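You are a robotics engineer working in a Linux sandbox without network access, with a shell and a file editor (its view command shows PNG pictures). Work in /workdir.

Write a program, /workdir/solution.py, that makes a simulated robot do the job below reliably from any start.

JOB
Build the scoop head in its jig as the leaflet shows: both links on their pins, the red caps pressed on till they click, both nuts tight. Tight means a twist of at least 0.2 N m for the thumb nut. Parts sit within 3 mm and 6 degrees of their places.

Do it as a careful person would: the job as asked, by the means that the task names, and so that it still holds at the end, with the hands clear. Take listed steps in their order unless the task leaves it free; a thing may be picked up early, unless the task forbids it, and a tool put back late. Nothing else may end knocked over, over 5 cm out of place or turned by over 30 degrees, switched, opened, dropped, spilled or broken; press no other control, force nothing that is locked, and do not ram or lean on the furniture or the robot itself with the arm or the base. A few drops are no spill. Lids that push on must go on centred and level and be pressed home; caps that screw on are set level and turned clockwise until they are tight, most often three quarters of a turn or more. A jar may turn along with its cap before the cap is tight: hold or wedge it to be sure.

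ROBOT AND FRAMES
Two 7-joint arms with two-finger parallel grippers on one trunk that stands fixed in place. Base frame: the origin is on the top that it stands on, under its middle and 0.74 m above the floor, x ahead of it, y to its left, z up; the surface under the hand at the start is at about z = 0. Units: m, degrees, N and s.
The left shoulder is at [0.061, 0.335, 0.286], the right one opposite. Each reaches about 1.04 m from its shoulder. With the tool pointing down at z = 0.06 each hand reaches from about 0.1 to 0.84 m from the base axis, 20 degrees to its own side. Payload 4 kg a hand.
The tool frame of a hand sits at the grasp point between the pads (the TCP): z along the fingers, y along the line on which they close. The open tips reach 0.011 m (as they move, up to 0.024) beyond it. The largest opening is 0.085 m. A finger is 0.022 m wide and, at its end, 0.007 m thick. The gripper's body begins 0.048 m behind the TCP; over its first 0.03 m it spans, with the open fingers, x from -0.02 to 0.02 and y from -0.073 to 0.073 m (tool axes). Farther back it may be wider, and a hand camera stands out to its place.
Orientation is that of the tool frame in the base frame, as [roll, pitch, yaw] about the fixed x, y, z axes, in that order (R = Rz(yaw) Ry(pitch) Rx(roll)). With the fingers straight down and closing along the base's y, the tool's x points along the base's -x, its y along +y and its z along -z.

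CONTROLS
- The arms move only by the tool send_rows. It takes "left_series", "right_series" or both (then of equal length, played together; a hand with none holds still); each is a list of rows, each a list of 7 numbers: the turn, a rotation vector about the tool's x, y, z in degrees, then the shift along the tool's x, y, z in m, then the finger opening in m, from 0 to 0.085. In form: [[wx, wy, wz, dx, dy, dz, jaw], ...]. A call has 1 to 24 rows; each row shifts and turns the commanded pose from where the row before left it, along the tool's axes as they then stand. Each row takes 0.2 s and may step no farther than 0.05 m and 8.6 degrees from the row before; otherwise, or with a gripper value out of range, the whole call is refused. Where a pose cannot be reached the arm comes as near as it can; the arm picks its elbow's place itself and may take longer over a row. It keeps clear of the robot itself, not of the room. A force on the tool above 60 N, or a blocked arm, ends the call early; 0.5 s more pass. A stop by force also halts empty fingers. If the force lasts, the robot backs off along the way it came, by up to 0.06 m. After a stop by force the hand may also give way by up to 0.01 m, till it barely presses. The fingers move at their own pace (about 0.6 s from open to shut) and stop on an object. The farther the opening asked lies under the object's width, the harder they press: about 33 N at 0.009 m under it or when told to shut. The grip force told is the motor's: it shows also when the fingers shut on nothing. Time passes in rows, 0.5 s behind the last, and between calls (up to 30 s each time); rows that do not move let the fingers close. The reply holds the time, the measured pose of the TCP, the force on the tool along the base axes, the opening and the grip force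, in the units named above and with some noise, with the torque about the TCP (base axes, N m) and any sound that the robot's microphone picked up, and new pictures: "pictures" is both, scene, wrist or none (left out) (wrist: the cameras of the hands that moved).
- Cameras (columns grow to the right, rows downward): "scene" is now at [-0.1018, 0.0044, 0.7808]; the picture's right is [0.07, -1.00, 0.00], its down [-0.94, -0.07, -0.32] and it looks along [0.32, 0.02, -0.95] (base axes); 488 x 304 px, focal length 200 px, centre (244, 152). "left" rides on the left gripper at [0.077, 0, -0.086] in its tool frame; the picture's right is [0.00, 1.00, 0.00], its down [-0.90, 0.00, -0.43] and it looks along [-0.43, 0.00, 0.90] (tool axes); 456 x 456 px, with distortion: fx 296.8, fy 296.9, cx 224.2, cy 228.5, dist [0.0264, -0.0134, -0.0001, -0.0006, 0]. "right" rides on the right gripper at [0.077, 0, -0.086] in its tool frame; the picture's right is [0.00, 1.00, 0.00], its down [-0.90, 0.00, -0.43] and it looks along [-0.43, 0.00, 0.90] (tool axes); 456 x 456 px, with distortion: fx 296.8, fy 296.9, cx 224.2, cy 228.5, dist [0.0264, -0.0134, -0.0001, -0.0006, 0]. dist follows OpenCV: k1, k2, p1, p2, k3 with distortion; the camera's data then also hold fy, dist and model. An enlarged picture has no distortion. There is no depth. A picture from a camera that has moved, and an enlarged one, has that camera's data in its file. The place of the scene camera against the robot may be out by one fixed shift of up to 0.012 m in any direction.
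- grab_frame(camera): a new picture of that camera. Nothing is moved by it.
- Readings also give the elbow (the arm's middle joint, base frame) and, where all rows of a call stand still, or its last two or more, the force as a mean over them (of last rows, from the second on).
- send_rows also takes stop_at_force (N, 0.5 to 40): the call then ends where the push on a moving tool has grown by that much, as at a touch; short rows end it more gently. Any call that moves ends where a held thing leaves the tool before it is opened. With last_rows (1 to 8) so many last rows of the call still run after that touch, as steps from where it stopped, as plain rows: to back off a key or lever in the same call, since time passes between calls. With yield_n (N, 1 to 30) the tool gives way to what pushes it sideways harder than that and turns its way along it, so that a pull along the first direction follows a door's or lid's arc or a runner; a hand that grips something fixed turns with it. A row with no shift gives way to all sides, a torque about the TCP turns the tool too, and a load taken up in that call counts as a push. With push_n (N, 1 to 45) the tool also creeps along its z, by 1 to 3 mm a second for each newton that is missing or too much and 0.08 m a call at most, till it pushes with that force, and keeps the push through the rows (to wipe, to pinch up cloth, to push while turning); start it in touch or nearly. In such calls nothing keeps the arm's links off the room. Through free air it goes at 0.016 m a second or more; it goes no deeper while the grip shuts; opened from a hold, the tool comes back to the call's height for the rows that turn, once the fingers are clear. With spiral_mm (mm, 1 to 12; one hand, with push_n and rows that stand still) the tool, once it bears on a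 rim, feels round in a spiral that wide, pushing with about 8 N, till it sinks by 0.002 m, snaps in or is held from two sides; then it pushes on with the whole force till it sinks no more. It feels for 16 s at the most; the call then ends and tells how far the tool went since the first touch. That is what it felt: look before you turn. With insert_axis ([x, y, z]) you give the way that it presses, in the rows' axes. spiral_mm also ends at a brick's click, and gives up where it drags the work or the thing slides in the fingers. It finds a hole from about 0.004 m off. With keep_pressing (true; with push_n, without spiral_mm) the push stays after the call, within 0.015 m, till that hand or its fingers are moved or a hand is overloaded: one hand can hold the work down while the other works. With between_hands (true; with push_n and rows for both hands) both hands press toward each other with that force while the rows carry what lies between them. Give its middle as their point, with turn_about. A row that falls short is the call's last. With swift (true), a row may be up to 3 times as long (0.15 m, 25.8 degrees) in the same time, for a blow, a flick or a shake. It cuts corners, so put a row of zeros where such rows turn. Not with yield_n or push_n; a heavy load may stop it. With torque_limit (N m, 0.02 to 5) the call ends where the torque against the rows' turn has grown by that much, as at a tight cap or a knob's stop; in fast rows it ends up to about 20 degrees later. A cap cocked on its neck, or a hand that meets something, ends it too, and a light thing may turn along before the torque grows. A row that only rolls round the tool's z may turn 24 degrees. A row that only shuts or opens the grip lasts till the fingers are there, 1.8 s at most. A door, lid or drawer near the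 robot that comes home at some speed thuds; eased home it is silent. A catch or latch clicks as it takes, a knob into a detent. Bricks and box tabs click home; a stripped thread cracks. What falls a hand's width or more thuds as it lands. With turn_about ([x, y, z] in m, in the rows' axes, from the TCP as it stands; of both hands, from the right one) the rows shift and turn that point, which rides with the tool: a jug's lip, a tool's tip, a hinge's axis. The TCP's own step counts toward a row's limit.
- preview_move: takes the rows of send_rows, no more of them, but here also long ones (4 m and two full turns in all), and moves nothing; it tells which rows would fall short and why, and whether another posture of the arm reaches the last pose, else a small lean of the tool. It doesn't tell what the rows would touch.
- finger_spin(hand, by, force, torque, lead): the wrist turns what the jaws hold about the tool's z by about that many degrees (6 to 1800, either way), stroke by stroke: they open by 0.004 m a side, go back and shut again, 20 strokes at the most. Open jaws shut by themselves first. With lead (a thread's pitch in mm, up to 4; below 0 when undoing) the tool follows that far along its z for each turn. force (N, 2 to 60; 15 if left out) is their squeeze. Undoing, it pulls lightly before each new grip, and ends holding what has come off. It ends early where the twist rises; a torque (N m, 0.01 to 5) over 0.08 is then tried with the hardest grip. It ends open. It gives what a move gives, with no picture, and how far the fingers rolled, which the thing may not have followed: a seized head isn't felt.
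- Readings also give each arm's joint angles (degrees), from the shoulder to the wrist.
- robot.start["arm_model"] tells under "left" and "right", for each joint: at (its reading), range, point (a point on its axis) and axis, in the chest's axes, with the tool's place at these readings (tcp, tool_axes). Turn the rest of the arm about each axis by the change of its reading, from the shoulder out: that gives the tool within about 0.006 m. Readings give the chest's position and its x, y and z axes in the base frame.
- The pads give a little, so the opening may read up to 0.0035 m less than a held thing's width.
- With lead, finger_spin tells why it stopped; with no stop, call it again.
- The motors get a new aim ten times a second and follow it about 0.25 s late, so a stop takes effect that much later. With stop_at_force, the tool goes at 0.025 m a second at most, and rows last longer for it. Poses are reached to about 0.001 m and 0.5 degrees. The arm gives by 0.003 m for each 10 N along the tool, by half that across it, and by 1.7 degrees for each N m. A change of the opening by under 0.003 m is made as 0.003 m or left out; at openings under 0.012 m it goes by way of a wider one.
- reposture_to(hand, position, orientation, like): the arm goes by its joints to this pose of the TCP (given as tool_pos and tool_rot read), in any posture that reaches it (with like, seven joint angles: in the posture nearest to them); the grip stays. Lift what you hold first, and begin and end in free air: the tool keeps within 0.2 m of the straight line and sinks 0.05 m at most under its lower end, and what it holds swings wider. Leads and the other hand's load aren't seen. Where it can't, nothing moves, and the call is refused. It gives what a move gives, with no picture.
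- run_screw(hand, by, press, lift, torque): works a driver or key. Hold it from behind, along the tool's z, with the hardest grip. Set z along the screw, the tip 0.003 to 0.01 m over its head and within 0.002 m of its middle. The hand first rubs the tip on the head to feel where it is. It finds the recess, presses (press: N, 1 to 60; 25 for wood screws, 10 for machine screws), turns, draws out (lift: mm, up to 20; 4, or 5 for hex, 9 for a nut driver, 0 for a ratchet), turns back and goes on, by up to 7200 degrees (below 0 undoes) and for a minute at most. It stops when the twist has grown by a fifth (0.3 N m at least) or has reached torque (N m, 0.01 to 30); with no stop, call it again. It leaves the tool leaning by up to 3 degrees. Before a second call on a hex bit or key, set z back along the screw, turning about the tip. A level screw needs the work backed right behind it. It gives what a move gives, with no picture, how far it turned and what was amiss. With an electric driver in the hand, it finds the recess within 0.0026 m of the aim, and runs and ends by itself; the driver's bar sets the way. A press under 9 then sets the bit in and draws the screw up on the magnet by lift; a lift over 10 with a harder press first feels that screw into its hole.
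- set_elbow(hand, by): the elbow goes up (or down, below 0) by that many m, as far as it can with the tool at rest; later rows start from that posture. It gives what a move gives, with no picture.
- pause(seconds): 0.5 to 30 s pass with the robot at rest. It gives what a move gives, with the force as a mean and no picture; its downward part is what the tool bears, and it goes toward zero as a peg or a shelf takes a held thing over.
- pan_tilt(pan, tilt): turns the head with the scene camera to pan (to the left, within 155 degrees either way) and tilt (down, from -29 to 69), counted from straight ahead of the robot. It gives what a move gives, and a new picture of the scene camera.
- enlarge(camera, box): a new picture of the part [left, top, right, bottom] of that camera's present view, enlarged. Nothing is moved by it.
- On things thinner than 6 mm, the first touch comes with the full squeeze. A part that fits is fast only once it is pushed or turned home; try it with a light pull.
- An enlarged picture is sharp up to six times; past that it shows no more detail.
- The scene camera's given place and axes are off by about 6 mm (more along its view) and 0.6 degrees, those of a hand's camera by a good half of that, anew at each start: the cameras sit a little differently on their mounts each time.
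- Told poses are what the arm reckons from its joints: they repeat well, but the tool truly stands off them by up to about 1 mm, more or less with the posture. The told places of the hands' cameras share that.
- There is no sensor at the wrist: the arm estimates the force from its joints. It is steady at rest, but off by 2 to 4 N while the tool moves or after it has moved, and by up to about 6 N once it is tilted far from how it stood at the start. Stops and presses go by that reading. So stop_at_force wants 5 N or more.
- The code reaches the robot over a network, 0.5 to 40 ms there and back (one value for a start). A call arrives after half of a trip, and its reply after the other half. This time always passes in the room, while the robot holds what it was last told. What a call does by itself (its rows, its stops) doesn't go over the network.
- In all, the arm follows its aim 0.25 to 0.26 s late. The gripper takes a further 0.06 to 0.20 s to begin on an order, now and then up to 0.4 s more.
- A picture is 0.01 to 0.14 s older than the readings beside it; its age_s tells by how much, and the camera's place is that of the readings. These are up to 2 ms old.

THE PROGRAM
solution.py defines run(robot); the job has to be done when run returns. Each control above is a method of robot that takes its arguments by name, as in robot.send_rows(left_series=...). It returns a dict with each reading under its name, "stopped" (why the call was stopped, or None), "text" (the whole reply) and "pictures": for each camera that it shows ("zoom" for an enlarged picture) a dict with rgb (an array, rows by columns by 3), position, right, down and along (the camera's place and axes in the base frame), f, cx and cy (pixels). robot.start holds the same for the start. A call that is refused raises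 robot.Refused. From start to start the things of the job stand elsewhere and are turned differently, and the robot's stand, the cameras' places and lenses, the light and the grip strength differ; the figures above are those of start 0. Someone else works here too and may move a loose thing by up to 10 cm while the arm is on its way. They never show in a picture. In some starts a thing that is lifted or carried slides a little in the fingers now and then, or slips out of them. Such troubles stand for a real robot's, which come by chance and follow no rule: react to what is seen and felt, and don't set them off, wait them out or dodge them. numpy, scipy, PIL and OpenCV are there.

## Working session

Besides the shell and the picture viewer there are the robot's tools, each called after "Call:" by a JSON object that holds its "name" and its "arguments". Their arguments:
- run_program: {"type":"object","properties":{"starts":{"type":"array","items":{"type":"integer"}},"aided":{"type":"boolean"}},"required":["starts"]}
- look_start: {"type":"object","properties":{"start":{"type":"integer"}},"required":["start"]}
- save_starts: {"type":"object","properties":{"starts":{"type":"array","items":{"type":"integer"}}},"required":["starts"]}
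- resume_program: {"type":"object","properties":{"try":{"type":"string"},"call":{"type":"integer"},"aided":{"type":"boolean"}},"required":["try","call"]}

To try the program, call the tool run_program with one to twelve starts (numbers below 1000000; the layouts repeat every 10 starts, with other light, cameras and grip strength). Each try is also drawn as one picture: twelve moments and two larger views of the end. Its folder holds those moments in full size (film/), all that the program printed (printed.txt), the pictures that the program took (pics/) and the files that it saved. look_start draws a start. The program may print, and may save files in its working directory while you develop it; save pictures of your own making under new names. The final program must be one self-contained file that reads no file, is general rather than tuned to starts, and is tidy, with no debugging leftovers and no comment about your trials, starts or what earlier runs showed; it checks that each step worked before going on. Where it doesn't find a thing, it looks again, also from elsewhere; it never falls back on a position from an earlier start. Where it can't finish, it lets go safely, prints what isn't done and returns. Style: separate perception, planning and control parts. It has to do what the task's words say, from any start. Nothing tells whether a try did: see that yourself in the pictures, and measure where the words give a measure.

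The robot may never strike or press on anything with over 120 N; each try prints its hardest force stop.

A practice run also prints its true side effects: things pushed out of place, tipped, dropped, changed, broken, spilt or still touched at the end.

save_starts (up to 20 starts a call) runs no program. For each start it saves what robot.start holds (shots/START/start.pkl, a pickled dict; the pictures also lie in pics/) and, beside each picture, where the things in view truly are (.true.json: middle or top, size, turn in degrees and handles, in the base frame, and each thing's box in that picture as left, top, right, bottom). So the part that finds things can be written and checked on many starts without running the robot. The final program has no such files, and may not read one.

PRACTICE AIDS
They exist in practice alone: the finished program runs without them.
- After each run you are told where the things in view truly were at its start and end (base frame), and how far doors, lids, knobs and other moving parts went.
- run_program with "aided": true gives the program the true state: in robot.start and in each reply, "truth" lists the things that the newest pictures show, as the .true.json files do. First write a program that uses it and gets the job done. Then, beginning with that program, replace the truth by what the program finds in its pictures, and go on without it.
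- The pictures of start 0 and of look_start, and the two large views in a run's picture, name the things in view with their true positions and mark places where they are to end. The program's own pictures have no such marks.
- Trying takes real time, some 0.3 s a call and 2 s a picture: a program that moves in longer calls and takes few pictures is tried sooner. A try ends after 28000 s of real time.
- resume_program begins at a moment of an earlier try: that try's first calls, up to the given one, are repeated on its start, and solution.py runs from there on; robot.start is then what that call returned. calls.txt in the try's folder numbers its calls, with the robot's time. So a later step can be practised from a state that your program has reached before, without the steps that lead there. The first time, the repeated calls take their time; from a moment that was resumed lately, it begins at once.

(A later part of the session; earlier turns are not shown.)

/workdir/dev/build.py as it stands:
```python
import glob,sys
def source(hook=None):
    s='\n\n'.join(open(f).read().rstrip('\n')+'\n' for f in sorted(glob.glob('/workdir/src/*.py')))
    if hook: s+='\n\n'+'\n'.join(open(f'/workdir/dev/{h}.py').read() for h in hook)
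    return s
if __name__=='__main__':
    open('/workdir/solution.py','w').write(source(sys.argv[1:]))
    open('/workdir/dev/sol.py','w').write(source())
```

View /workdir/pics/a.png

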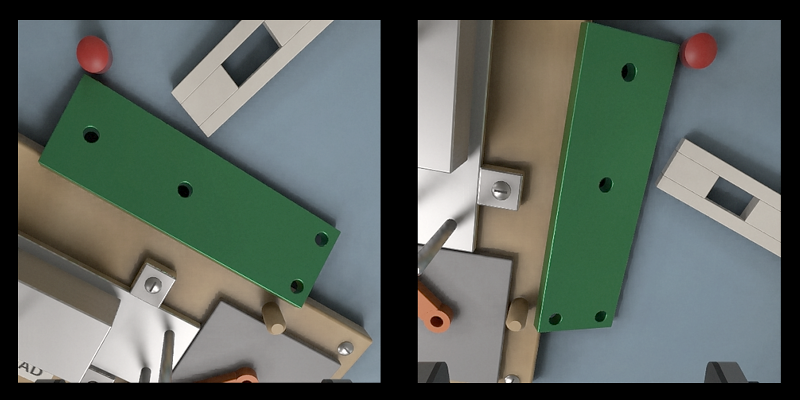

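```bash
cd /workdir; wc -l src/*.py; cat dev/hook.py; cat dev/cfg.py; cat dev/lg.sh
```

```text
   193 src/10_geometry.py
   430 src/20_models.py
   750 src/30_perception.py
    85 src/40_kinematics.py
   524 src/50_planning.py
   252 src/60_control.py
   575 src/70_job.py
  2809 total
# ---------------- dev hook ----------------
import pickle, os, time, traceback, json, io, functools
np.set_printoptions(precision=2,suppress=True,linewidth=220,legacy='1.25')
CFG=json.load(open('/workdir/dev/cfg.json'))
_G=globals(); _T0=time.time(); _LOG=open('log.txt','w'); _N=[0]; _LAST={}; _SHOTS=[]; _TRUE={}
def log(*a): print(f'[{_N[0]} {time.time()-_T0:.0f}s t={_LAST.get("time",0):.0f}]',*a,file=_LOG,flush=True)
class Proxy:
    def __init__(s,r): s.__dict__['r']=r
    def __getattr__(s,n):
        f=getattr(s.r,n)
        if n in('start','Refused'): return f
        def g(**k):
            _N[0]+=1
            try: r=f(**k)
            except Exception as e:
                log('  REFUSED',n,e); raise
            if 'time' in r: _LAST.update(r)
            tr=r.get('truth') or []
            if isinstance(tr,dict): tr=[t for k in tr.values() if isinstance(k,list) for t in k]
            for t in tr:
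                if 'centre' not in t: continue
                c=np.array(t['centre'])*1000; old=_TRUE.setdefault(t['name'],[])
                if c[2]<90 and not any(math.dist(o[0],c)<4 and abs(o[1]-t.get('tilt',0))<8 for o in old):
                    old.append((c,t.get('tilt',0))); log('  TRUE',t['name'],c.round(1),'tilt',t.get('tilt'))
            if n not in('enlarge','grab_frame'):
                h='left' if 'left_series' in k or k.get('hand')=='left' else 'right'
                o={a:b for a,b in k.items() if a not in('left_series','right_series','hand','position','orientation','like')}
                rows=k.get(h+'_series')
                extra=[l for l in r['text'].split('\n') if l.strip() and not l.startswith(('time','left_','right_','chest','head pan'))]
                log('  .',n,h[0],len(rows) if rows else '',o or '',np.array(r[h+'_tool_pos'])*1000,np.array(r[h+'_tool_rot']),'w',round(r[h+'_width']*1000,1),'F',np.array(r[h+'_force']),'|',' '.join(extra)[:400])
            return r
        return g
_SH={s.name:s for s in [JIG,BOARD,LEAFLET,*PARTS_LIST]}
class _P(pickle.Pickler):
    def persistent_id(s,o):
        if isinstance(o,Shape): return ('shape',o.name)
        if isinstance(o,Proxy): return ('robot','')
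        if isinstance(o,type) and _G.get(o.__name__) is o and o.__module__==Job.__module__: return ('cls',o.__name__)
def _load(path,robot):
    class U(pickle.Unpickler):
        def persistent_load(s,p): return _SH[p[1]] if p[0]=='shape' else robot if p[0]=='robot' else _G[p[1]]
    return U(open(path,'rb')).load()
def save(name,obj): 
    os.makedirs('st',exist_ok=True); _P(open(f'st/{_N[0]:04d}_{name.replace(" ","_")}.pkl','wb')).dump(obj)
def desc(p): return f'({p[0,3]:.1f},{p[1,3]:.1f},{p[2,3]:.1f} yaw {yaw_of(p):.1f} lean {lean_of(p):.1f})'
def overlay(v,things,name):
    k=1.5 if len(v.rgb)<600 else 1
    im=cv2.resize(v.rgb,None,fx=k,fy=k,interpolation=cv2.INTER_CUBIC);im=(255*(im/255.)**.7).astype(np.uint8)
    for t in things:
        eye=carry(inv(t.pose),v.eye);e=t.shape.edges_from(eye);e=e[~t.shape.solids.grown(-.15).hide(eye,e[:,:3])]
        P=carry(t.pose,e[:,:3]);P=P[~balls_hide(v.robot_balls,v.eye,P)]
        for u in v.project(P):
            if abs(u).max()<4000: cv2.circle(im,(int(((u[0]+.5)*k-.5)*16),int(((u[1]+.5)*k-.5)*16)),16,(255,0,255),-1,cv2.LINE_AA,4)
    os.makedirs('ov',exist_ok=True); cv2.imwrite(f'ov/{v.n:04d}_{name.replace(" ","_")}.png',im[...,::-1])
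_vinit=View.__init__
def _vi(s,*a):
    _vinit(s,*a); s.n=_N[0]
    if CFG.get('views',1): save('view',dict(s.__dict__))
View.__init__=_vi
_fit=fit_edges; _QUIET=[0]
def fit_edges(views,shape,guess,prior,reach,others=Solids()):
    f=_fit(views,shape,guess,prior,reach,others)
    if not _QUIET[0]:
        log('    fit',shape.name,[v.n for v in views],desc(f.pose),'d',to_step(inv(guess)@f.pose),'sup',round(f.support,2))
        for v in views[-1:]: overlay(v,[Thing(shape,f.pose)],shape.name)
        if CFG.get('views',1): save('fit_'+shape.name,([v.n for v in views],shape,guess,prior,reach,others.pieces,f.pose))
    return f
_upd=Scene.update
def _u(s,v):
    _QUIET[0]+=1; t=time.time(); _upd(s,v); _QUIET[0]-=1
    log('  update',round(time.time()-t,1),'s','; '.join(f'{t.shape.name} {t.centre[0]:.0f},{t.centre[1]:.0f},{t.pose[2,3]:.0f}' for t in s.loose)); overlay(v,s.loose+s.assembly(),'scene')
Scene.update=_u
def trace(cls,name,show=lambda r:''):
    f=getattr(cls,name)
    @functools.wraps(f)
    def g(s,*a,**k):
        t=time.time(); log(name,*[getattr(x,'name',None) or (desc(x) if isinstance(x,np.ndarray) and x.shape==(4,4) else '') for x in a])
        try: r=f(s,*a,**k)
        except (Trouble,GiveUp) as e:
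            if not getattr(e,'logged',0): log('  !!',type(e).__name__,e); e.logged=1
            raise
        x=show(r)
        if x: log(f'  {name} ->',x,f'{time.time()-t:.1f}s')
        return r
    setattr(cls,name,g)
def dplan(r):
    h,p=r; return f'{h.name} {p.part.shape.name} at {desc(p.part.pose)} grasp {desc(p.grasp)} open {p.opening} merit {p.merit:.0f} direct {p.direct} onward {p.onward is not None} rest {lean_of(p.hold.rest):.0f} goal {desc(p.goal)}'
for n in CFG.get('trace',[]):
    if hasattr(Job,n): trace(Job,n,dplan if n=='choose' else lambda r:str(r) if isinstance(r,(bool,float,np.floating)) else '')
_cal=calibrate
def calibrate(m,s):
    r=_cal(m,s); log('  calib',*([to_step(inv(m)@r[0]),desc(r[1]),[to_step(inv(r[1])@t@r[0]@inv(t@m)@f.pose) for t,f in s]] if r else ['FAILED'])); return r
def quiet(name,show):
    f=_G[name]
    def g(*a,**k):
        _QUIET[0]+=1
        try: r=f(*a,**k)
        finally: _QUIET[0]-=1
        if not _QUIET[0]:
            views,shape,guess=show(*a)
            log('    '+name,shape.name,[v.n for v in views],desc(r.pose),'d',to_step(inv(guess)@r.pose),'sup',round(r.support,2)); overlay(views[0],[Thing(shape,r.pose)],shape.name)
            if CFG.get('views',1): save(name+'_'+shape.name,([v.n for v in views],shape,guess,r.pose))
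        return r
    _G[name]=g
quiet('fit_loose',lambda vs,p,o:(vs,p.shape,p.pose))
quiet('fit_fallen',lambda vs,sh,m,*a:(vs[::-1],sh,shift(*m)))
_sus=Scene.suspects
def _s(s,v,sh):
    _QUIET[0]+=1; t=time.time(); r=_sus(s,v,sh); _QUIET[0]-=1
    log('  suspects',v.n,round(time.time()-t,1),'s',[f'{t.centre.round()} {lean_of(t.pose):.0f}' for t in r]); overlay(v,r,'suspects'); return r
Scene.suspects=_s
_fly=Hand.fly; _RNG=np.random.default_rng(); _DROP={}
def _fl(s,route,room):
    if s.held and route and CFG.get('drop') and _LAST.get('step') not in _DROP:
        _DROP[_LAST['step']]=d=(_RNG.random()*100<CFG['drop']) if not CFG.get('only') else any(x in _LAST['step'] for x in CFG['only'].split(','))
        if d:
            P=[p for leg in route for p in leg]; k=int(_RNG.integers(len(P)))+1
            for i in range(0,k,14): s.follow(P[i:min(k,i+14)])
            log('=== INJECT DROP',s.held.shape.name,desc(s.tool))
            s.set_opening(min(85,s.hold.width+14)); s.set_opening(0); s.check_load()
    return _fly(s,route,room)
Hand.fly=_fl
quiet('fit_held',lambda v,h,t:([v],h.shape,t@h.pose))
quiet('best_fit',lambda vs,sh,gs,*a:(vs,sh,gs[0]))
_do=Job.do
class Halt(BaseException): pass
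def _d(s,step):
    save('job_'+step.name,s); log('=== STEP',step.name); _LAST['step']=step.name
    if step.name==CFG.get('stop'): raise Halt
    try: return _do(s,step)
    except (Trouble,GiveUp) as e:
        if not getattr(e,'logged',0): log('  !!',type(e).__name__,e)
        raise
    except Exception:
        log('  !! CRASH',traceback.format_exc()); raise
Job.do=_d
_fin=Job.put_in
def _f(s,hand,step,seat):
    save('held_'+step.name,(s,hand,step.name,seat))
    if step.name==CFG.get('hold'): raise Halt
    return _fin(s,hand,step,seat)
Job.put_in=_f
_tidy=Hand.tidy_posture
def _t(s,room):
    p=s.model.posture(s.tool)
    if 0: log('    drift',np.round(s.joints-p),'q',np.round(s.joints),'elbow',round(math.dist(s.elbow,s.model.frames(p)[0])))
    return _tidy(s,room)
Hand.tidy_posture=_t
def run(robot):
    robot=Proxy(robot)
    try:
        if CFG.get('resume'):
            _N[0]=int(os.path.basename(CFG['resume'])[:4]); job=_load(CFG['resume'],robot)
            if isinstance(job,tuple):
                job,hand,name,seat=job; step=[x for x in leaflet_steps() if x.name==name][0]
                _G.update(hand=hand,step=step,seat=seat)
                if not CFG.get('exec'):
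                    try: job.put_in(hand,step,seat)
                    except Trouble: job.recover()
        else: job=Job(robot)
        if CFG.get('exec'): exec(open(CFG['exec']).read(),{**_G,'job':job,'robot':robot})
        else: job.run()
    except Halt: print('halt')
    except Exception:
        log(traceback.format_exc()); print(traceback.format_exc()[-500:])
    print('calls',_N[0],'real',round(time.time()-_T0),'sim',_LAST.get('time'))
import json,sys,subprocess
c=dict(trace='calibrate search look_at_part examine hand_over look_at_load choose pick put_down aim slide_on insert make_way lay_aside press seen_in_place stand_back'.split())
for a in sys.argv[1:]:
    k,v=a.split('=');c[k]=int(v) if v.isdigit() else v
json.dump(c,open('/workdir/dev/cfg.json','w'))
subprocess.run(['python3','/workdir/dev/build.py','hook'])
#!/bin/bash
# lg.sh RUN [from] [to] : log without joint hints
f=$(ls -d /workdir/runs/$1* | head -1)/log.txt
sed -e 's/\(left\|right\) joints allow a turn about the tool.s z of: \[[^]]*\]//; s/ \+/ /g; s/send_rows/sr/; s/stop_at_force/saf/; s/| *$//' $f | awk -v a=${2:-0} -v b=${3:-99999} '{ if (match($0,/^\[[0-9]+/)) n=substr($0,2,RLENGTH-1)+0; if (n>=a && n<=b) print }' | cut -c1-${W:-260}
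```

```bash
cd /workdir; cat src/70_job.py
```

```text
# =============================================================================
# The job
# =============================================================================

@dataclass
class Step:
    """One part of the leaflet's order. Poses and heights are in the jig's frame."""
    name: str
    shape: Shape
    seat: object                # gives the part's pose from the parts fitted so far
    entry: float                # the top of what it goes over
    finish: object              # what brings it home and lets go, once it is over its pins
    short: tuple = (0, 0, 0)    # where it is lowered to, counted from its seat
    rests: bool = True          # whether it bears on something there


TIGHT, TIGHTENING = 0.3, 0.4    # N m, with a margin for the wrist's reckoning
FEELING_PATH = np.r_[[(0, 1.3), (0, 0), (0, -1.4), (1.3, 0), (-1.3, 0)], circle(0, 0, 2.5, 6)[:, ::-1],
                     circle(0, 0, 3.6, 8)[:, ::-1]]


def jaw_pin(fitted, side):
    return carry(fitted[JAWS[side].name].pose, (JAW_PIN[0], side * JAW_PIN[1], 0))[:2]


def link_seat(fitted, side):
    """Between the slider's pin and the jaw's, true to the jaw's, which it meets first."""
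    front, back = jaw_pin(fitted, side), carry(fitted["slider"].pose, (0, side * SLIDER_PIN_Y, 0))[:2]
    along = (front - back) / math.dist(front, back)
    return flat(*front - along * LINK_SPAN / 2, LINK_LEVEL, math.degrees(math.atan2(along[1], along[0])))


def leaflet_steps():
    sides, studs = {"left": 1, "right": -1}.items(), dict(zip(("front", "back"), STUD_XS)).items()
    pin_top = PLATE_TOP + JAW_PIN_TOP
    return [
        Step("left jaw", JAWS[1], lambda _: flat(0, PIVOT_Y, PLATE_TOP, 0.6), PIVOT_TOP, Job.let_go),
        Step("right jaw", JAWS[-1], lambda _: flat(0, -PIVOT_Y, PLATE_TOP, -0.6), PIVOT_TOP, Job.press_down,
             (0, 0, 7.5), rests=False),
        *(Step(f"{name} bush", BUSH, lambda _, x=x: shift(x, 0, BLOCK_TOP), STUD_TOP, Job.let_go)
          for name, x in studs),
        Step("slider", SLIDER, lambda _: shift(SLIDER_X, 0, BLOCK_TOP), STUD_TOP, Job.push_forward, (-4, 0, 0)),
        *(Step(f"{name} link", LINK, lambda fitted, s=side: link_seat(fitted, s), pin_top, Job.let_go)
          for name, side in sides),
        *(Step(f"{name} cap", CAP, lambda fitted, s=side: shift(*jaw_pin(fitted, s), CAP_LEVEL), pin_top,
               Job.snap_on, (0, 0, 1)) for name, side in sides),
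        Step("cover", COVER, lambda _: shift(z=COVER_LEVEL), STUD_TOP, Job.let_go),
        *(Step(f"{name} nut", NUT, lambda _, x=x: shift(x, 0, NUT_LEVEL), STUD_TOP, Job.screw_down, (0, 0, 5.2))
          for name, x in studs)]


class Worker:
    """Moves the hands about the table, looks for things and carries them."""

    def __init__(self, robot):
        self.rig = Rig(robot)
        view = self.rig.overview()
        self.scene = Scene(view)
        self.scene.update(view)
        self.margin = WIDE_MARGIN

    # ---- getting about ----

    def room(self, hand, leave_out=(), as_if_alone=False):
        other = self.rig.other(hand)
        return Room(hand.model, self.scene, other.model.column if as_if_alone else other.body, self.margin, leave_out)

    def route(self, hand, goal, as_if_alone=False, thorough=True):
        room = self.room(hand, as_if_alone=as_if_alone)
        return find_route(room, hand.tool, goal, hand.envelope, bool(hand.held), thorough)

    def go_over(self, hand, pose, also=np.empty((0, 4))):
        """Takes a hand through the air to a pose, or as near above it as is safe.

        The other arm makes way if it has to, also for the way down and for a line of sight, given as balls.
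        """
        other, goal = self.rig.other(hand), lifted(pose, hand.envelope)
        if hand.model.posture(pose) is None or hand.model.posture(goal) is None:
            raise Trouble(f"the {hand.name} arm does not reach that far")
        outline = bulk(hand.envelope)
        needed = np.r_[hand.model.body(pose, outline), hand.model.body(goal, outline), also]
        in_the_way = ball_gap(needed, other.body[len(other.model.column):]) < 10
        hand.tidy_posture(self.room(hand))
        route = None if in_the_way else self.route(hand, goal, thorough=False)
        if route is None and (route := self.route(hand, goal, as_if_alone=True)) is not None:
            sweep = np.concatenate([needed] + [hand.model.body(stop, outline) for leg in route for stop in leg[::-2]])
            if not self.make_way(other, sweep):
                route = self.route(hand, goal) if not in_the_way or self.make_way(other, needed) else None
        if route is None:
            raise Trouble(f"no way was found for the {hand.name} arm")
        hand.fly(route, self.room(hand))

    def make_way(self, hand, sweep):
        """Takes an arm out of the way of some balls. Returns whether it could."""
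        hand.tidy_posture(self.room(hand))
        poses = waiting_poses(self.room(hand), hand.tool, hand.envelope, sweep,
                              (self.scene.jig or self.scene.table).pose)
        for thorough, pose in itertools.product((False, True), poses[:5]):
            route = self.route(hand, pose, thorough=thorough)
            if route is not None:
                hand.fly(route, self.room(hand))
                hand.waiting = True
                return True
        return False

    # ---- looking ----

    def look(self, hand, thing, attitude, distance=225.0, earlier=()):
        """A wide view of a thing, from about that attitude, but from another side than the earlier views."""
        points = carry(thing.pose, thing.shape.marks[::5])
        candidates = look_attitudes(attitude, [thing.centre - view.eye for view in earlier])
        for as_if_alone, choice in ((False, candidates[:10]), (True, candidates), (False, candidates[10:])):
            room = self.room(hand, as_if_alone=as_if_alone)
            for pose in itertools.islice(viewpoints(room, hand.mount, hand.outline, points, distance, choice), 3):
                with suppress(Trouble):
                    self.go_over(hand, pose, beads((pose @ hand.mount)[:3, 3], thing.centre, 20))
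                    return hand.picture()
        raise Trouble(f"the {hand.name} hand found no place from which to see the {thing.shape.name}")

    def calibrate(self, hand):
        """Learns how the hand's camera sits, from several views of the jig."""
        if hand.calibrated:
            return
        scene, sightings = self.scene, []
        points = carry(scene.jig.pose, at_height(rectangle(-130, 70, -40, 40), 20))
        poses = list(viewpoints(self.room(hand, as_if_alone=True), hand.mount, hand_balls(WIDEST_OPENING), points, 270,
                                attitudes(30, (0, 20, 35)), 10))
        hand.opening = WIDEST_OPENING
        for pose in sorted(spread_out(poses, 4), key=lambda pose: hand.model.to_polar(pose)[5]):
            with suppress(Trouble):
                self.go_over(hand, pose, beads((pose @ hand.mount)[:3, 3], scene.jig.centre, 40))
                fit = scene.sight_jig(hand.picture(), [fit.pose for _, fit in sightings[-1:]])
                if fit.support > 0.6:
                    sightings.append((hand.tool.copy(), fit))
        result = calibrate(hand.mount, sightings) if len(sightings) > 1 else None
        if result is None:
            scene.jig = scene.jig if sightings else None
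            raise Trouble(f"the {hand.name} camera did not find the jig")
        before = scene.jig.centre
        hand.mount, scene.jig.pose = result
        hand.calibrated = True
        if not self.rig.head_offset.any():
            self.rig.head_offset = (scene.jig.centre - before) * (1, 1, 0)
            scene.correct(self.rig.head_offset)

    def examine(self, hand, part):
        """Finds out from three sides whether this is a part, and how it lies. Returns the views."""
        scene, views = self.scene, []
        for _ in range(5):
            scene.update(self.look(hand, part, hand.tool, earlier=views))
            views = views[-2:] + [hand.picture(part.centre, part.shape.radius + 25)]
            support = scene.measure_fallen(views, part)
            if support < 0.45:
                break
            if len(views) == 3 and support > 0.65:
                scene.confirm(part)
                return views
        scene.dismiss(part)
        raise Trouble(f"the {part.shape.name} is not where it seemed to be")

    def survey(self, view, shape):
        """Takes in a view. If a part of this kind is astray, examines whatever may be it."""
        scene = self.scene
        scene.update(view)
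        if shape not in scene.astray:
            return
        for part in [part for part in scene.of_kind(shape) if not part.sure] + scene.suspects(view, shape):
            for hand in sorted(self.rig.hands, key=lambda hand: math.dist(hand.model.shoulder, part.centre)):
                if not scene.knows(shape) and not scene.settled(part):
                    with suppress(Trouble):
                        self.calibrate(hand)
                        self.examine(hand, part)
            if not part.sure and not scene.knows(shape) and not scene.settled(part):
                scene.dismiss(part)

    def look_over(self, shape):
        """Looks at the parts of the table that do not count as seen, until this kind is found."""
        scene = self.scene
        bare_ground = scene.backdrop() + scene.assembly()[:shape not in scene.astray]
        scene.seen |= solids_of(bare_ground).distance(scene.cells + (0, 0, 5)) < 10
        while not scene.knows(shape) and not scene.seen.all():
            cells = np.flatnonzero(~scene.seen)
            spots = scene.spots()[cells]
            options = [(hand, *search_view(self.room(hand, as_if_alone=True), hand.mount, hand.outline, spots))
                       for hand in self.rig.hands]
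            hand, pose, seen = max(options, key=lambda option: option[2].sum())
            if seen.sum() < 3:
                break
            scene.seen[cells[seen]] = True
            with suppress(Trouble):
                self.go_over(hand, pose, beads((pose @ hand.mount)[:3, 3], spots[seen].mean(0), 50))
                self.survey(hand.picture(), shape)

    def search(self, shape):
        """Finds things of this kind: where none has looked yet, where the table is not bare, and at last anywhere."""
        scene = self.scene
        while self.rig.dropped:
            scene.lose(self.rig.dropped.pop())
        for attempt in range(4):
            if scene.knows(shape):
                break
            if attempt > 1:
                scene.decoys.clear()
                scene.astray |= {shape} - {JIG}
            if attempt or shape in scene.astray:
                self.survey(self.rig.overview(), shape)
            if attempt:
                scene.seen &= scene.bare & (attempt < 3)
            self.look_over(shape)
        if not (scene.jig if shape is JIG else scene.of_kind(shape)):
            raise GiveUp(f"the {shape.name} is nowhere to be seen")

    def look_at_part(self, hand, plan):
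        """Finds the plan's part again from close by. Returns it, and the views that show how it lies."""
        scene, part = self.scene, plan.part
        for _ in range(3):
            scene.update(self.look(hand, part, plan.grasp))
            before, part = part, scene.nearest(part.shape, part.centre, 150) or part
            if math.dist(part.centre, before.centre) < 50:
                break
        if not part.sure and part.shape not in scene.astray:
            views = [hand.picture(part.centre, part.shape.radius + 14)]
            if scene.measure_loose(views, part, 0.8):
                return part, views
        return part, self.examine(hand, part)

    def look_at_load(self, hand):
        """Measures how the part lies in the fingers. Returns the view, and whether it showed the part."""
        held = hand.held
        view = hand.picture(hand.load.centre, held.shape.radius + 14)
        fit = fit_held(view, held, hand.tool)
        shown = fit.support > 0.66
        if shown:
            held.pose = inv(hand.tool) @ fit.pose
        return view, shown

    # ---- choosing ----

    def plans(self, parts, seat, favourite):
        """Hands with plans to get one of these parts to the seat, then to better places; the best first."""
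        hands, shape = self.rig.hands, parts[0].shape
        hand_of = {hand.model: hand for hand in hands}

        def effort(plan):
            hand = hand_of[plan.arm]
            spins = [hand.model.to_polar(pose)[5] for pose in (hand.tool, plan.grasp, plan.delivery)]
            return (abs(np.diff(spins)).sum() / 20 + apart(plan.grasp, shift(*hand.model.shoulder)) / 60
                    + 8 * hand.waiting + 8 * (not hand.calibrated) - 30 * (hand is favourite) - plan.merit)

        rooms = {part: [self.room(hand, [part], True) for hand in hands] for part in parts}
        if seat is None:
            handy = [list(holds(shape, [shape.grip], [0]))] * len(hands)
        else:
            ways = [seatings(self.room(hand, parts, True), shape, self.scene.jig.pose @ seat) for hand in hands]
            handy = [sorted((hold for hold, _ in way), key=lambda hold: hold.cost) for way in ways]
            direct = [plan for part in parts for room, way in zip(rooms[part], ways)
                      for plan in direct_plans(room, part, way)]
            for plan in sorted(direct, key=effort)[:4]:
                yield hand_of[plan.arm], plan
        for part in sorted(parts, key=lambda part: part.toppled):
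            for plan in sorted(staging_plans(rooms[part], self.scene, part, handy), key=effort):
                yield hand_of[plan.arm], plan

    def choose(self, parts, seat, favourite=None):
        """The best plan that can be carried out; the margins are narrowed only if there is none."""
        for self.margin in (WIDE_MARGIN, NARROW_MARGIN):
            for hand, plan in itertools.islice(self.plans(parts, seat, favourite), 16):
                if can_carry(self.room(hand, [plan.part], True), plan):
                    return hand, plan
        self.scene.astray.add(parts[0].shape)
        raise Trouble(f"no way was found to take the {parts[0].shape.name}")

    # ---- handling ----

    def close_on(self, hand, plan, views):
        """From just above the part, looks at it once more, goes down and grips it."""
        scene, part, planned = self.scene, plan.part, plan.grasp
        view, least = hand.picture(part.centre, part.shape.radius + 12), 0.5 if part.sure else 0.6
        if not (scene.measure_loose([view], part, least) and scene.measure_loose([view] + views, part, least)
                and much_alike(plan.grasp, planned)):
            raise Trouble(f"the {part.shape.name} does not lie as it did")
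        hand.align(plan.hover)
        if hand.lower(hand.tool[2, 3] - plan.grasp[2, 3], 8):
            raise Trouble(f"the fingers met something at the {part.shape.name}")
        hand.take(part.shape, plan.hold, plan.grasp)
        scene.loose.remove(part)

    def pick(self, hand, plan, views):
        grasp, hover, hand.opening = plan.grasp, plan.hover, plan.opening
        way_in = way_up(self.room(hand, [plan.part], True), hover, hand_balls(plan.opening))
        beside = way_in[0] if way_in else hover
        self.scene.misses.append(grasp)
        self.go_over(hand, beside, hand.model.body(grasp, bulk(hand.envelope)))
        hand.via([beside, hover], 20)
        try:
            self.close_on(hand, plan, views)
        except Trouble:
            hand.via([hover, beside], 6)
            raise
        self.scene.misses.clear()
        hand.line(raised(hand.tool, 8), 4)
        hand.via(way_up(self.room(hand), hand.tool, hand.outline) or [], 15)
        hand.rise()
        hand.check_load()

    def hand_over(self, giver, plan):
        """Passes the held part to the other hand in the air, which can then put it down the right way up."""
        taker, shape = self.rig.other(giver), plan.part.shape
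        self.go_over(giver, plan.delivery)
        self.look_at_load(giver)
        grasp, taker.opening = giver.load.pose @ plan.onward.pose, plan.onward.width + HANDOVER_PLAY
        route = self.route(taker, grasp @ STAND_OFF)
        if route is None:
            raise Trouble(f"the hands found no way to pass the {shape.name}")
        taker.fly(route, self.room(taker))
        giver.check_load()
        try:
            if taker.line(grasp, 10, stop_at_force=10)["stopped"]:
                raise Trouble(f"the fingers met something at the {shape.name}")
            taker.take(shape, plan.onward, grasp)
            giver.release(HANDOVER_PLAY)
        finally:
            idle = giver if taker.held else taker
            idle.line(idle.tool @ STAND_OFF, 10)
        self.lay_aside(taker)
        if taker.held:
            raise Trouble(f"no place was found for the {shape.name}")

    def put_down(self, hand, pose):
        """Sets the held part on the table, after a look whether the place is still free."""
        held = hand.held
        self.go_over(hand, pose @ inv(held.pose))
        view = hand.picture()
        self.look_at_load(hand)
        view.blank_out(hand.load, 4)
        self.scene.update(view)
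        goal = pose @ inv(held.pose)
        if self.room(hand).low_clearance(goal, hand.outline) < 3:
            raise Trouble(f"the place for the {held.shape.name} is taken")
        hand.line(raised(goal, 25), 20)
        if hand.lower(17, 8):
            raise Trouble(f"the {held.shape.name} met something on its way down")
        hand.lower(11, 6, 1.5)
        self.scene.loose.append(Thing(held.shape, pose, lean_of(pose) > 1 or held.shape in self.scene.astray))
        hand.release(8)
        hand.rise(gently=16)

    def lay_aside(self, hand):
        """Puts the held part down at some free place."""
        room, load = self.room(hand, as_if_alone=True), hand.load
        goals = (goal for place in free_poses(self.scene, load, load.centre)
                 for ease, goal in placings(room, load.shape, place, hand.hold, 8, 4)[:1] if ease > 5)
        for goal in itertools.islice(goals, 0, 40, 8):
            with suppress(Trouble):
                self.put_down(hand, goal)
            if not hand.held:
                return
            hand.rise()

    def fetch(self, shape, seat):
        """Gets a part of this kind into a hand that can seat it. Returns the hand and its plan.

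        A part that has fallen on the jig is taken first, and what lies on top of a part is moved before it.
        """
        scene = self.scene
        for _ in range(8):
            self.search(shape)
            parts = [part for part in scene.of_kind(shape) if scene.on_jig(part)] or scene.of_kind(shape)
            bare = [part for part in parts if not scene.riders(part)]
            parts, goal = (bare, seat) if bare else (scene.riders(parts[0])[:1], None)
            hand, plan = self.choose(parts, goal)
            self.calibrate(hand)
            part, views = self.look_at_part(hand, plan)
            if scene.riders(part):
                continue
            taker, plan = self.choose([part], goal, hand)
            if taker is hand:
                self.pick(hand, plan, views)
                if plan.direct:
                    return hand, plan
                if plan.onward:
                    self.hand_over(hand, plan)
                else:
                    self.put_down(hand, plan.goal)
        raise Trouble(f"the {shape.name} could not be brought to the jig")


class Job(Worker):
    """The steps of the leaflet."""

    def __init__(self, robot):
        super().__init__(robot)
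        self.last_hold = None       # the hand that put the last part in, and where it let go

    # ---- getting a part over its pins ----

    def landing(self, step, spin=0.0):
        """The pose in the jig that a part is lowered to; a round part may be turned as is handy."""
        return shift(*step.short) @ step.seat(self.scene.fitted) @ turn(2, 0 if step.shape.symmetry else spin)

    def aim(self, hand, step, spin):
        """Looks at the jig and the held part. Returns the tool's pose with the part lowered."""
        scene, held = self.scene, hand.held
        landing = self.landing(step, spin)
        aside = shift(y=14 * np.sign(landing[1, 3]) * (step.shape is LINK))
        self.go_over(hand, scene.jig.pose @ landing @ aside @ inv(held.pose))
        wide = hand.picture()
        close, shown = self.look_at_load(hand)
        if not shown or abs(to_step(hand.hold.pose @ held.pose)[3:]).max() > 10:
            raise Trouble(f"the {held.shape.name} lies askew in the fingers")
        if not scene.measure_jig([wide, close], hand.load.solids):
            hand.calibrated = False
            raise Trouble("the jig is not where it was")
        if step.shape in (LINK, CAP):
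            scene.measure_linkage([wide, close], hand.load.solids)
        return scene.jig.pose @ self.landing(step, spin) @ inv(held.pose)

    def slide_on(self, hand, step, goal):
        """Lowers the part over its pins, feeling for them where it catches. Returns whether it is down."""
        def height():
            return hand.tool[2, 3] - goal[2, 3]

        hand.lower(height() + 3 * step.rests, 8, 3)
        for way in np.diff(FEELING_PATH, axis=0, prepend=0):
            before = height()
            if before < 2:
                break
            hand.feel(self.scene.jig.pose[:3, :2] @ way, 6)
            if 2 < height() < before - 1.5:
                hand.lower(height() + 3 * step.rests, 12, 3)
        hand.check_load()
        return height() < 2

    def insert(self, hand, step, spin):
        for _ in range(3):
            goal = self.aim(hand, step, spin)
            hand.line(lifted(goal, hand.outline), 20)
            hand.align(raised(goal, step.entry - self.landing(step)[2, 3] + 3))
            if self.slide_on(hand, step, goal):
                return
            hand.rise(gently=6)
        raise Trouble(f"the {step.name} did not go on")

    # ---- bringing it home ----

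    def press(self, hand, step, force):
        """Pushes on a part with the fingertips, one on each side of any pin. Returns its height above its seat."""
        opening = 0.0 if step.shape in (CAP, LINK) else 9.0
        hand.set_opening(opening)
        top = (self.scene.jig.pose @ step.seat(self.scene.fitted))[2, 3] + step.shape.grip.top + tip_reach(opening)
        hand.lower(hand.tool[2, 3] - top + 1 + force / 4, force, 3)
        return hand.tool[2, 3] - top

    def let_go(self, hand, step):
        hand.release(6)

    def push_forward(self, hand, step):
        """Moves the slider along its slots until it stops against the bushes."""
        jig = self.scene.jig.pose
        hand.line(raised(hand.tool, 1))
        hand.line(jig @ shift(9) @ inv(jig) @ hand.tool, 1.5, stop_at_force=7)
        hand.release(6)

    def press_down(self, hand, step):
        """Lets go of a jaw that leaves the fingers no room, and pushes it the rest of the way."""
        hand.release(3)
        hand.line(raised(hand.tool, step.shape.grip.depth + 4), 5)
        self.press(hand, step, 10)

    def snap_on(self, hand, step):
        """Presses a cap until it is heard to click."""
        for _ in range(3):
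            if not self.rig.heard_click():
                hand.lower(5, 12, 1.5)
        hand.release(6)

    def screw_down(self, hand, step):
        """Turns a nut down its stud until it is tight."""
        hand.line(raised(hand.tool, 1))
        if not any(hand.spin(TIGHTENING) >= TIGHT for _ in range(8)):
            raise GiveUp(f"the {step.name} did not get tight")

    def put_in(self, hand, step, spin):
        self.rig.sounds.clear()
        self.insert(hand, step, spin)
        self.last_hold = hand, hand.tool.copy()
        step.finish(self, hand, step)
        self.scene.fitted[step.name] = Thing(step.shape, step.seat(self.scene.fitted))
        hand.rise(gently=16)

    # ---- checking it ----

    def seen_in_place(self, hand, step):
        scene = self.scene
        seat, attitude = step.seat(scene.fitted), hand.tool
        for side in (0, 50, -50):
            with suppress(Trouble):
                view = self.look(hand, Thing(step.shape, scene.jig.pose @ seat), turn(2, side) @ attitude, 170)
                scene.measure_jig([view])
                scene.measure_linkage([view])
                fit = scene.measure_fitted([view], step.name, firmness(1, 1, 1, 0.3, 0.3, 1))
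                if fit.support > 0.55 and apart(fit.pose, seat) < 2.5 and abs(fit.pose[2, 3] - seat[2, 3]) < 2:
                    return True
        return False

    def check(self, step):
        """Makes sure by sight, or else by a push, that a part is home. If it is not, it counts as loose again."""
        scene, (hand, pose) = self.scene, self.last_hold
        if (step.shape is not CAP or self.rig.heard_click()) and self.seen_in_place(hand, step):
            return
        self.go_over(hand, pose)
        height = self.press(hand, step, 30 if step.shape is CAP else 12)
        hand.rise(gently=8)
        if abs(height) > 2:
            part = scene.fitted.pop(step.name)
            stray = Thing(part.shape, raised(scene.jig.pose @ part.pose, max(height, 0)))
            scene.lose(stray)
            scene.loose.append(stray)
            raise Trouble(f"the {step.name} is not in its place")

    # ---- the whole job ----

    def do(self, step):
        self.search(JIG)
        if any(hand.held for hand in self.rig.hands):
            raise Trouble("a hand is not free")
        if step.name not in self.scene.fitted:
            hand, plan = self.fetch(step.shape, self.landing(step))
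            self.put_in(hand, step, yaw_of(inv(self.scene.jig.pose) @ plan.goal))
        self.check(step)

    def recover(self):
        """Brings the hands up into free air, with nothing in them."""
        for hand in self.rig.hands:
            with suppress(Trouble):
                hand.rise(gently=8 * (lowest(hand.tool, hand.outline) < SAFE_LEVEL - 5))
                if hand.held:
                    self.lay_aside(hand)

    def stand_back(self):
        """Takes both arms away from the middle of the table, so that neither is in the other's way."""
        for hand in self.rig.hands:
            with suppress(Trouble):
                self.make_way(hand, beads((100, 0, 300), (600, 0, 300), 120))

    def persist(self, step):
        """Tries a step until it has worked."""
        for attempt in range(10):
            try:
                self.margin = WIDE_MARGIN if attempt < 4 else NARROW_MARGIN
                return self.do(step)
            except Trouble as trouble:
                print(f"{step.name}: {trouble}")
                self.recover()
                if attempt % 3 == 2:
                    self.stand_back()
        raise GiveUp(f"the {step.name} could not be put in")

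    def run(self):
        steps = leaflet_steps()
        try:
            while steps:
                self.persist(steps[0])
                steps.pop(0)
            print("The scoop head is built.")
        except Exception as reason:
            print(f"Stopped: {reason}. Not done: {', '.join(step.name for step in steps)}.")
            self.recover()
        for hand in self.rig.hands:
            with suppress(Trouble):
                hand.rise(180)


def run(robot):
    Job(robot).run()
```

```bash
cd /workdir; python3 dev/cfg.py drop=35
```

```text
(no output)
```

Call:
{"name": "run_program", "arguments": {"starts": [42,43,47,40], "aided": true}}

```text
start 42: the program ran to its end; ended at 420 s after 292 calls; force stops 0; side effects: none; picture: runs/028_start42/film.png
truly, at the start (base frame, m): scoop jaw middle [0.369, 0.064, 0.029], turned -102.0 degrees; link middle [0.45, 0.474, 0.019], turned -113.0 degrees; scoop jaw middle [0.278, -0.036, 0.029], turned -78.0 degrees; slider middle [0.201, 0.324, 0.009], turned -14.0 degrees; cover plate middle [0.11, -0.079, 0.004], turned -166.0 degrees; pin cap middle [0.483, 0.167, 0.007], turned -125.0 degrees; thumb nut middle [0.466, 0.231, 0.009], turned -167.0 degrees; thumb nut middle [0.269, -0.209, 0.009], turned 109.0 degrees; parts board middle [0.502, 0.452, 0.009], turned -113.0 degrees; scoop leaflet middle [0.514, -0.047, 0.133], turned -131.0 degrees
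truly, at the end (base frame, m): scoop jaw middle [0.167, 0.091, 0.051], turned -45.0 degrees; link middle [0.45, 0.474, 0.019], turned -113.0 degrees; scoop jaw middle [0.201, 0.058, 0.051], turned -44.0 degrees; bush middle [0.099, -0.088, 0.018], turned -40.0 degrees; link middle [-0.176, -0.054, 0.019], turned -138.0 degrees; slider middle [0.201, 0.324, 0.009], turned -14.0 degrees; cover plate middle [0.11, -0.079, 0.004], turned -166.0 degrees; pin cap middle [0.483, 0.167, 0.007], turned -125.0 degrees; thumb nut middle [0.466, 0.231, 0.009], turned -167.0 degrees; pin cap middle [-0.123, -0.002, 0.007], turned -48.0 degrees; thumb nut middle [0.269, -0.209, 0.009], turned 109.0 degrees; parts board middle [-0.138, -0.096, 0.009], turned -138.0 degrees; parts board middle [0.502, 0.452, 0.009], turned -113.0 degrees
right jaw: the right jaw slipped out
front bush: the bush slipped out
front bush: no way was found to take the bush
front bush: no way was found to take the bush
front bush: no way was found to take the bush
front bush: no way was found to take the bush
front bush: no way was found to take the bush
front bush: no way was found to take the bush
front bush: no way was found to take the bush
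front bush: no way was found to take the bush
front bush: no way was found to take the bush
Stopped: the front bush could not be put in. Not done: front bush, back bush, slider, left link, right link, left cap, right cap, cover, front nut, back nut.
calls 292 real 579 sim 419.9

start 43: the program ran to its end; ended at 1227 s after 771 calls; force stops 0; side effects: none; picture: runs/028_start43/film.png
truly, at the start (base frame, m): scoop jaw middle [0.269, -0.201, 0.029], turned 71.0 degrees; link middle [0.069, -0.224, 0.019], turned 4.0 degrees; scoop jaw middle [0.571, -0.206, 0.029], turned 73.0 degrees; bush middle [0.913, -0.175, 0.01], turned 119.0 degrees; link middle [0.8, -0.159, 0.019], turned 3.0 degrees; slider middle [0.053, 0.182, 0.009], turned -110.0 degrees; cover plate middle [0.554, 0.072, 0.004], turned -82.0 degrees; thumb nut middle [0.147, -0.186, 0.013], turned -91.0 degrees; pin cap middle [0.749, 0.018, 0.007], turned -41.0 degrees; thumb nut middle [0.662, 0.051, 0.009], turned 161.0 degrees; scoop leaflet middle [0.436, 0.238, 0.133], turned -1.0 degrees
truly, at the end (base frame, m): scoop jaw middle [0.467, -0.096, 0.051], turned 91.0 degrees; scoop jaw middle [0.467, -0.049, 0.051], turned 90.0 degrees; bush middle [0.3, -0.073, 0.062], turned 171.0 degrees; link middle [0.413, -0.049, 0.066], turned 21.0 degrees; slider middle [0.33, -0.073, 0.061], turned 90.0 degrees; cover plate middle [0.358, -0.073, 0.075], turned 90.0 degrees; thumb nut middle [0.218, -0.228, 0.013], turned -119.0 degrees; pin cap middle [0.446, -0.036, 0.078], turned 19.0 degrees; thumb nut middle [0.35, -0.073, 0.088], turned -118.0 degrees
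left jaw: the left jaw does not lie as it did
left jaw: the left jaw slipped out
left jaw: the left jaw slipped out
slider: the slider slipped out
right link: the link slipped out
back nut: the nut slipped out
back nut: no way was found to take the nut
back nut: no way was found to take the nut
back nut: no way was found to take the nut
back nut: no way was found to take the nut
back nut: no way was found to take the nut
back nut: no way was found to take the nut
back nut: no way was found to take the nut
back nut: no way was found to take the nut
back nut: no way was found to take the nut
Stopped: the back nut could not be put in. Not done: back nut.
calls 771 real 1594 sim 1227.2

start 47: the program ran to its end; ended at 1433 s after 864 calls; force stops 0; side effects: none; picture: runs/028_start47/film.png
truly, at the start (base frame, m): scoop jaw middle [0.332, 0.041, 0.029], turned -120.0 degrees; bush middle [0.412, 0.033, 0.01], turned 109.0 degrees; link middle [0.197, 0.209, 0.019], turned -76.0 degrees; scoop jaw middle [0.093, -0.572, 0.029], turned 12.0 degrees; slider middle [0.149, 0.033, 0.009], turned -60.0 degrees; cover plate middle [0.367, -0.319, 0.004], turned -175.0 degrees; thumb nut middle [0.062, 0.182, 0.009], turned -118.0 degrees; pin cap middle [0.458, -0.492, 0.007], turned -134.0 degrees; thumb nut middle [0.301, -0.74, 0.009], turned -120.0 degrees; scoop leaflet middle [0.539, -0.148, 0.133], turned -90.0 degrees; safety goggles middle [0.592, -0.665, 0.037], turned -105.0 degrees; parts board middle [0.247, -0.58, 0.009], turned -90.0 degrees
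truly, at the end (base frame, m): scoop jaw middle [0.203, -0.267, 0.051], turned -1.0 degrees; bush middle [0.227, -0.15, 0.061], turned 62.0 degrees; link middle [0.251, -0.214, 0.066], turned -70.0 degrees; scoop jaw middle [0.25, -0.267, 0.051], turned -1.0 degrees; link middle [0.203, -0.214, 0.066], turned -111.0 degrees; slider middle [0.227, -0.13, 0.061], turned 0.0 degrees; cover plate middle [0.227, -0.159, 0.075], turned 0.0 degrees; thumb nut middle [0.227, -0.1, 0.088], turned 165.0 degrees; thumb nut middle [0.227, -0.15, 0.088], turned -6.0 degrees; scoop leaflet middle [0.539, -0.148, 0.133], turned -90.0 degrees; parts board middle [0.252, 0.223, 0.009], turned -76.0 degrees; parts board middle [0.247, -0.58, 0.009], turned -90.0 degrees
cover: the cover slipped out
cover: the cover lies askew in the fingers
cover: the cover is not where it seemed to be
front nut: the nut slipped out
front nut: the nut slipped out
back nut: the nut slipped out
The scoop head is built.
calls 864 real 1851 sim 1433.3

start 40: the program ran to its end; ended at 3530 s after 2193 calls; force stops 0; side effects: none; picture: runs/028_start40/film.png
truly, at the start (base frame, m): scoop jaw middle [0.278, 0.311, 0.029], turned -98.0 degrees; bush middle [0.201, 0.362, 0.01], turned 47.0 degrees; scoop jaw middle [0.003, -0.108, 0.029], turned -117.0 degrees; link middle [0.212, -0.262, 0.019], turned -94.0 degrees; slider middle [0.367, 0.056, 0.009], turned -160.0 degrees; cover plate middle [0.258, -0.123, 0.004], turned -117.0 degrees; pin cap middle [0.336, 0.169, 0.007], turned -156.0 degrees; thumb nut middle [0.394, 0.396, 0.009], turned -18.0 degrees; pin cap middle [0.236, -0.092, 0.015], turned 13.0 degrees; scoop leaflet middle [0.559, 0.092, 0.133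], turned -94.0 degrees; parts board middle [0.181, 0.483, 0.009], turned -70.0 degrees; insulating tape middle [0.622, 0.545, 0.01], turned -90.0 degrees
truly, at the end (base frame, m): scoop jaw middle [0.204, 0.033, 0.051], turned 0.0 degrees; bush middle [0.227, 0.15, 0.061], turned 1.0 degrees; link middle [0.202, 0.087, 0.066], turned -110.0 degrees; scoop jaw middle [0.251, 0.033, 0.051], turned 1.0 degrees; link middle [0.251, 0.087, 0.066], turned -69.0 degrees; slider middle [0.227, 0.17, 0.061], turned 0.0 degrees; cover plate middle [0.227, 0.141, 0.075], turned 0.0 degrees; pin cap middle [0.191, 0.054, 0.078], turned 138.0 degrees; thumb nut middle [0.227, 0.15, 0.088], turned 6.0 degrees; pin cap middle [0.264, 0.054, 0.078], turned 13.0 degrees; thumb nut middle [0.227, 0.2, 0.088], turned -86.0 degrees; parts board middle [0.181, 0.483, 0.009], turned -70.0 degrees; scoop leaflet middle [0.559, 0.092, 0.133], turned -94.0 degrees; roller middle [0.246, 0.985, 0.021], turned -90.0 degrees; roller middle [0.292, 0.985, 0.021], turned -90.0 degrees
right jaw: the right jaw slipped out
front bush: the bush slipped out
front bush: the bush slipped out
slider: the slider slipped out
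slider: the slider slipped out
front nut: no way was found to take the nut
front nut: the nut slipped out
back nut: the nut slipped out
The scoop head is built.
calls 2193 real 4943 sim 3530.4
```

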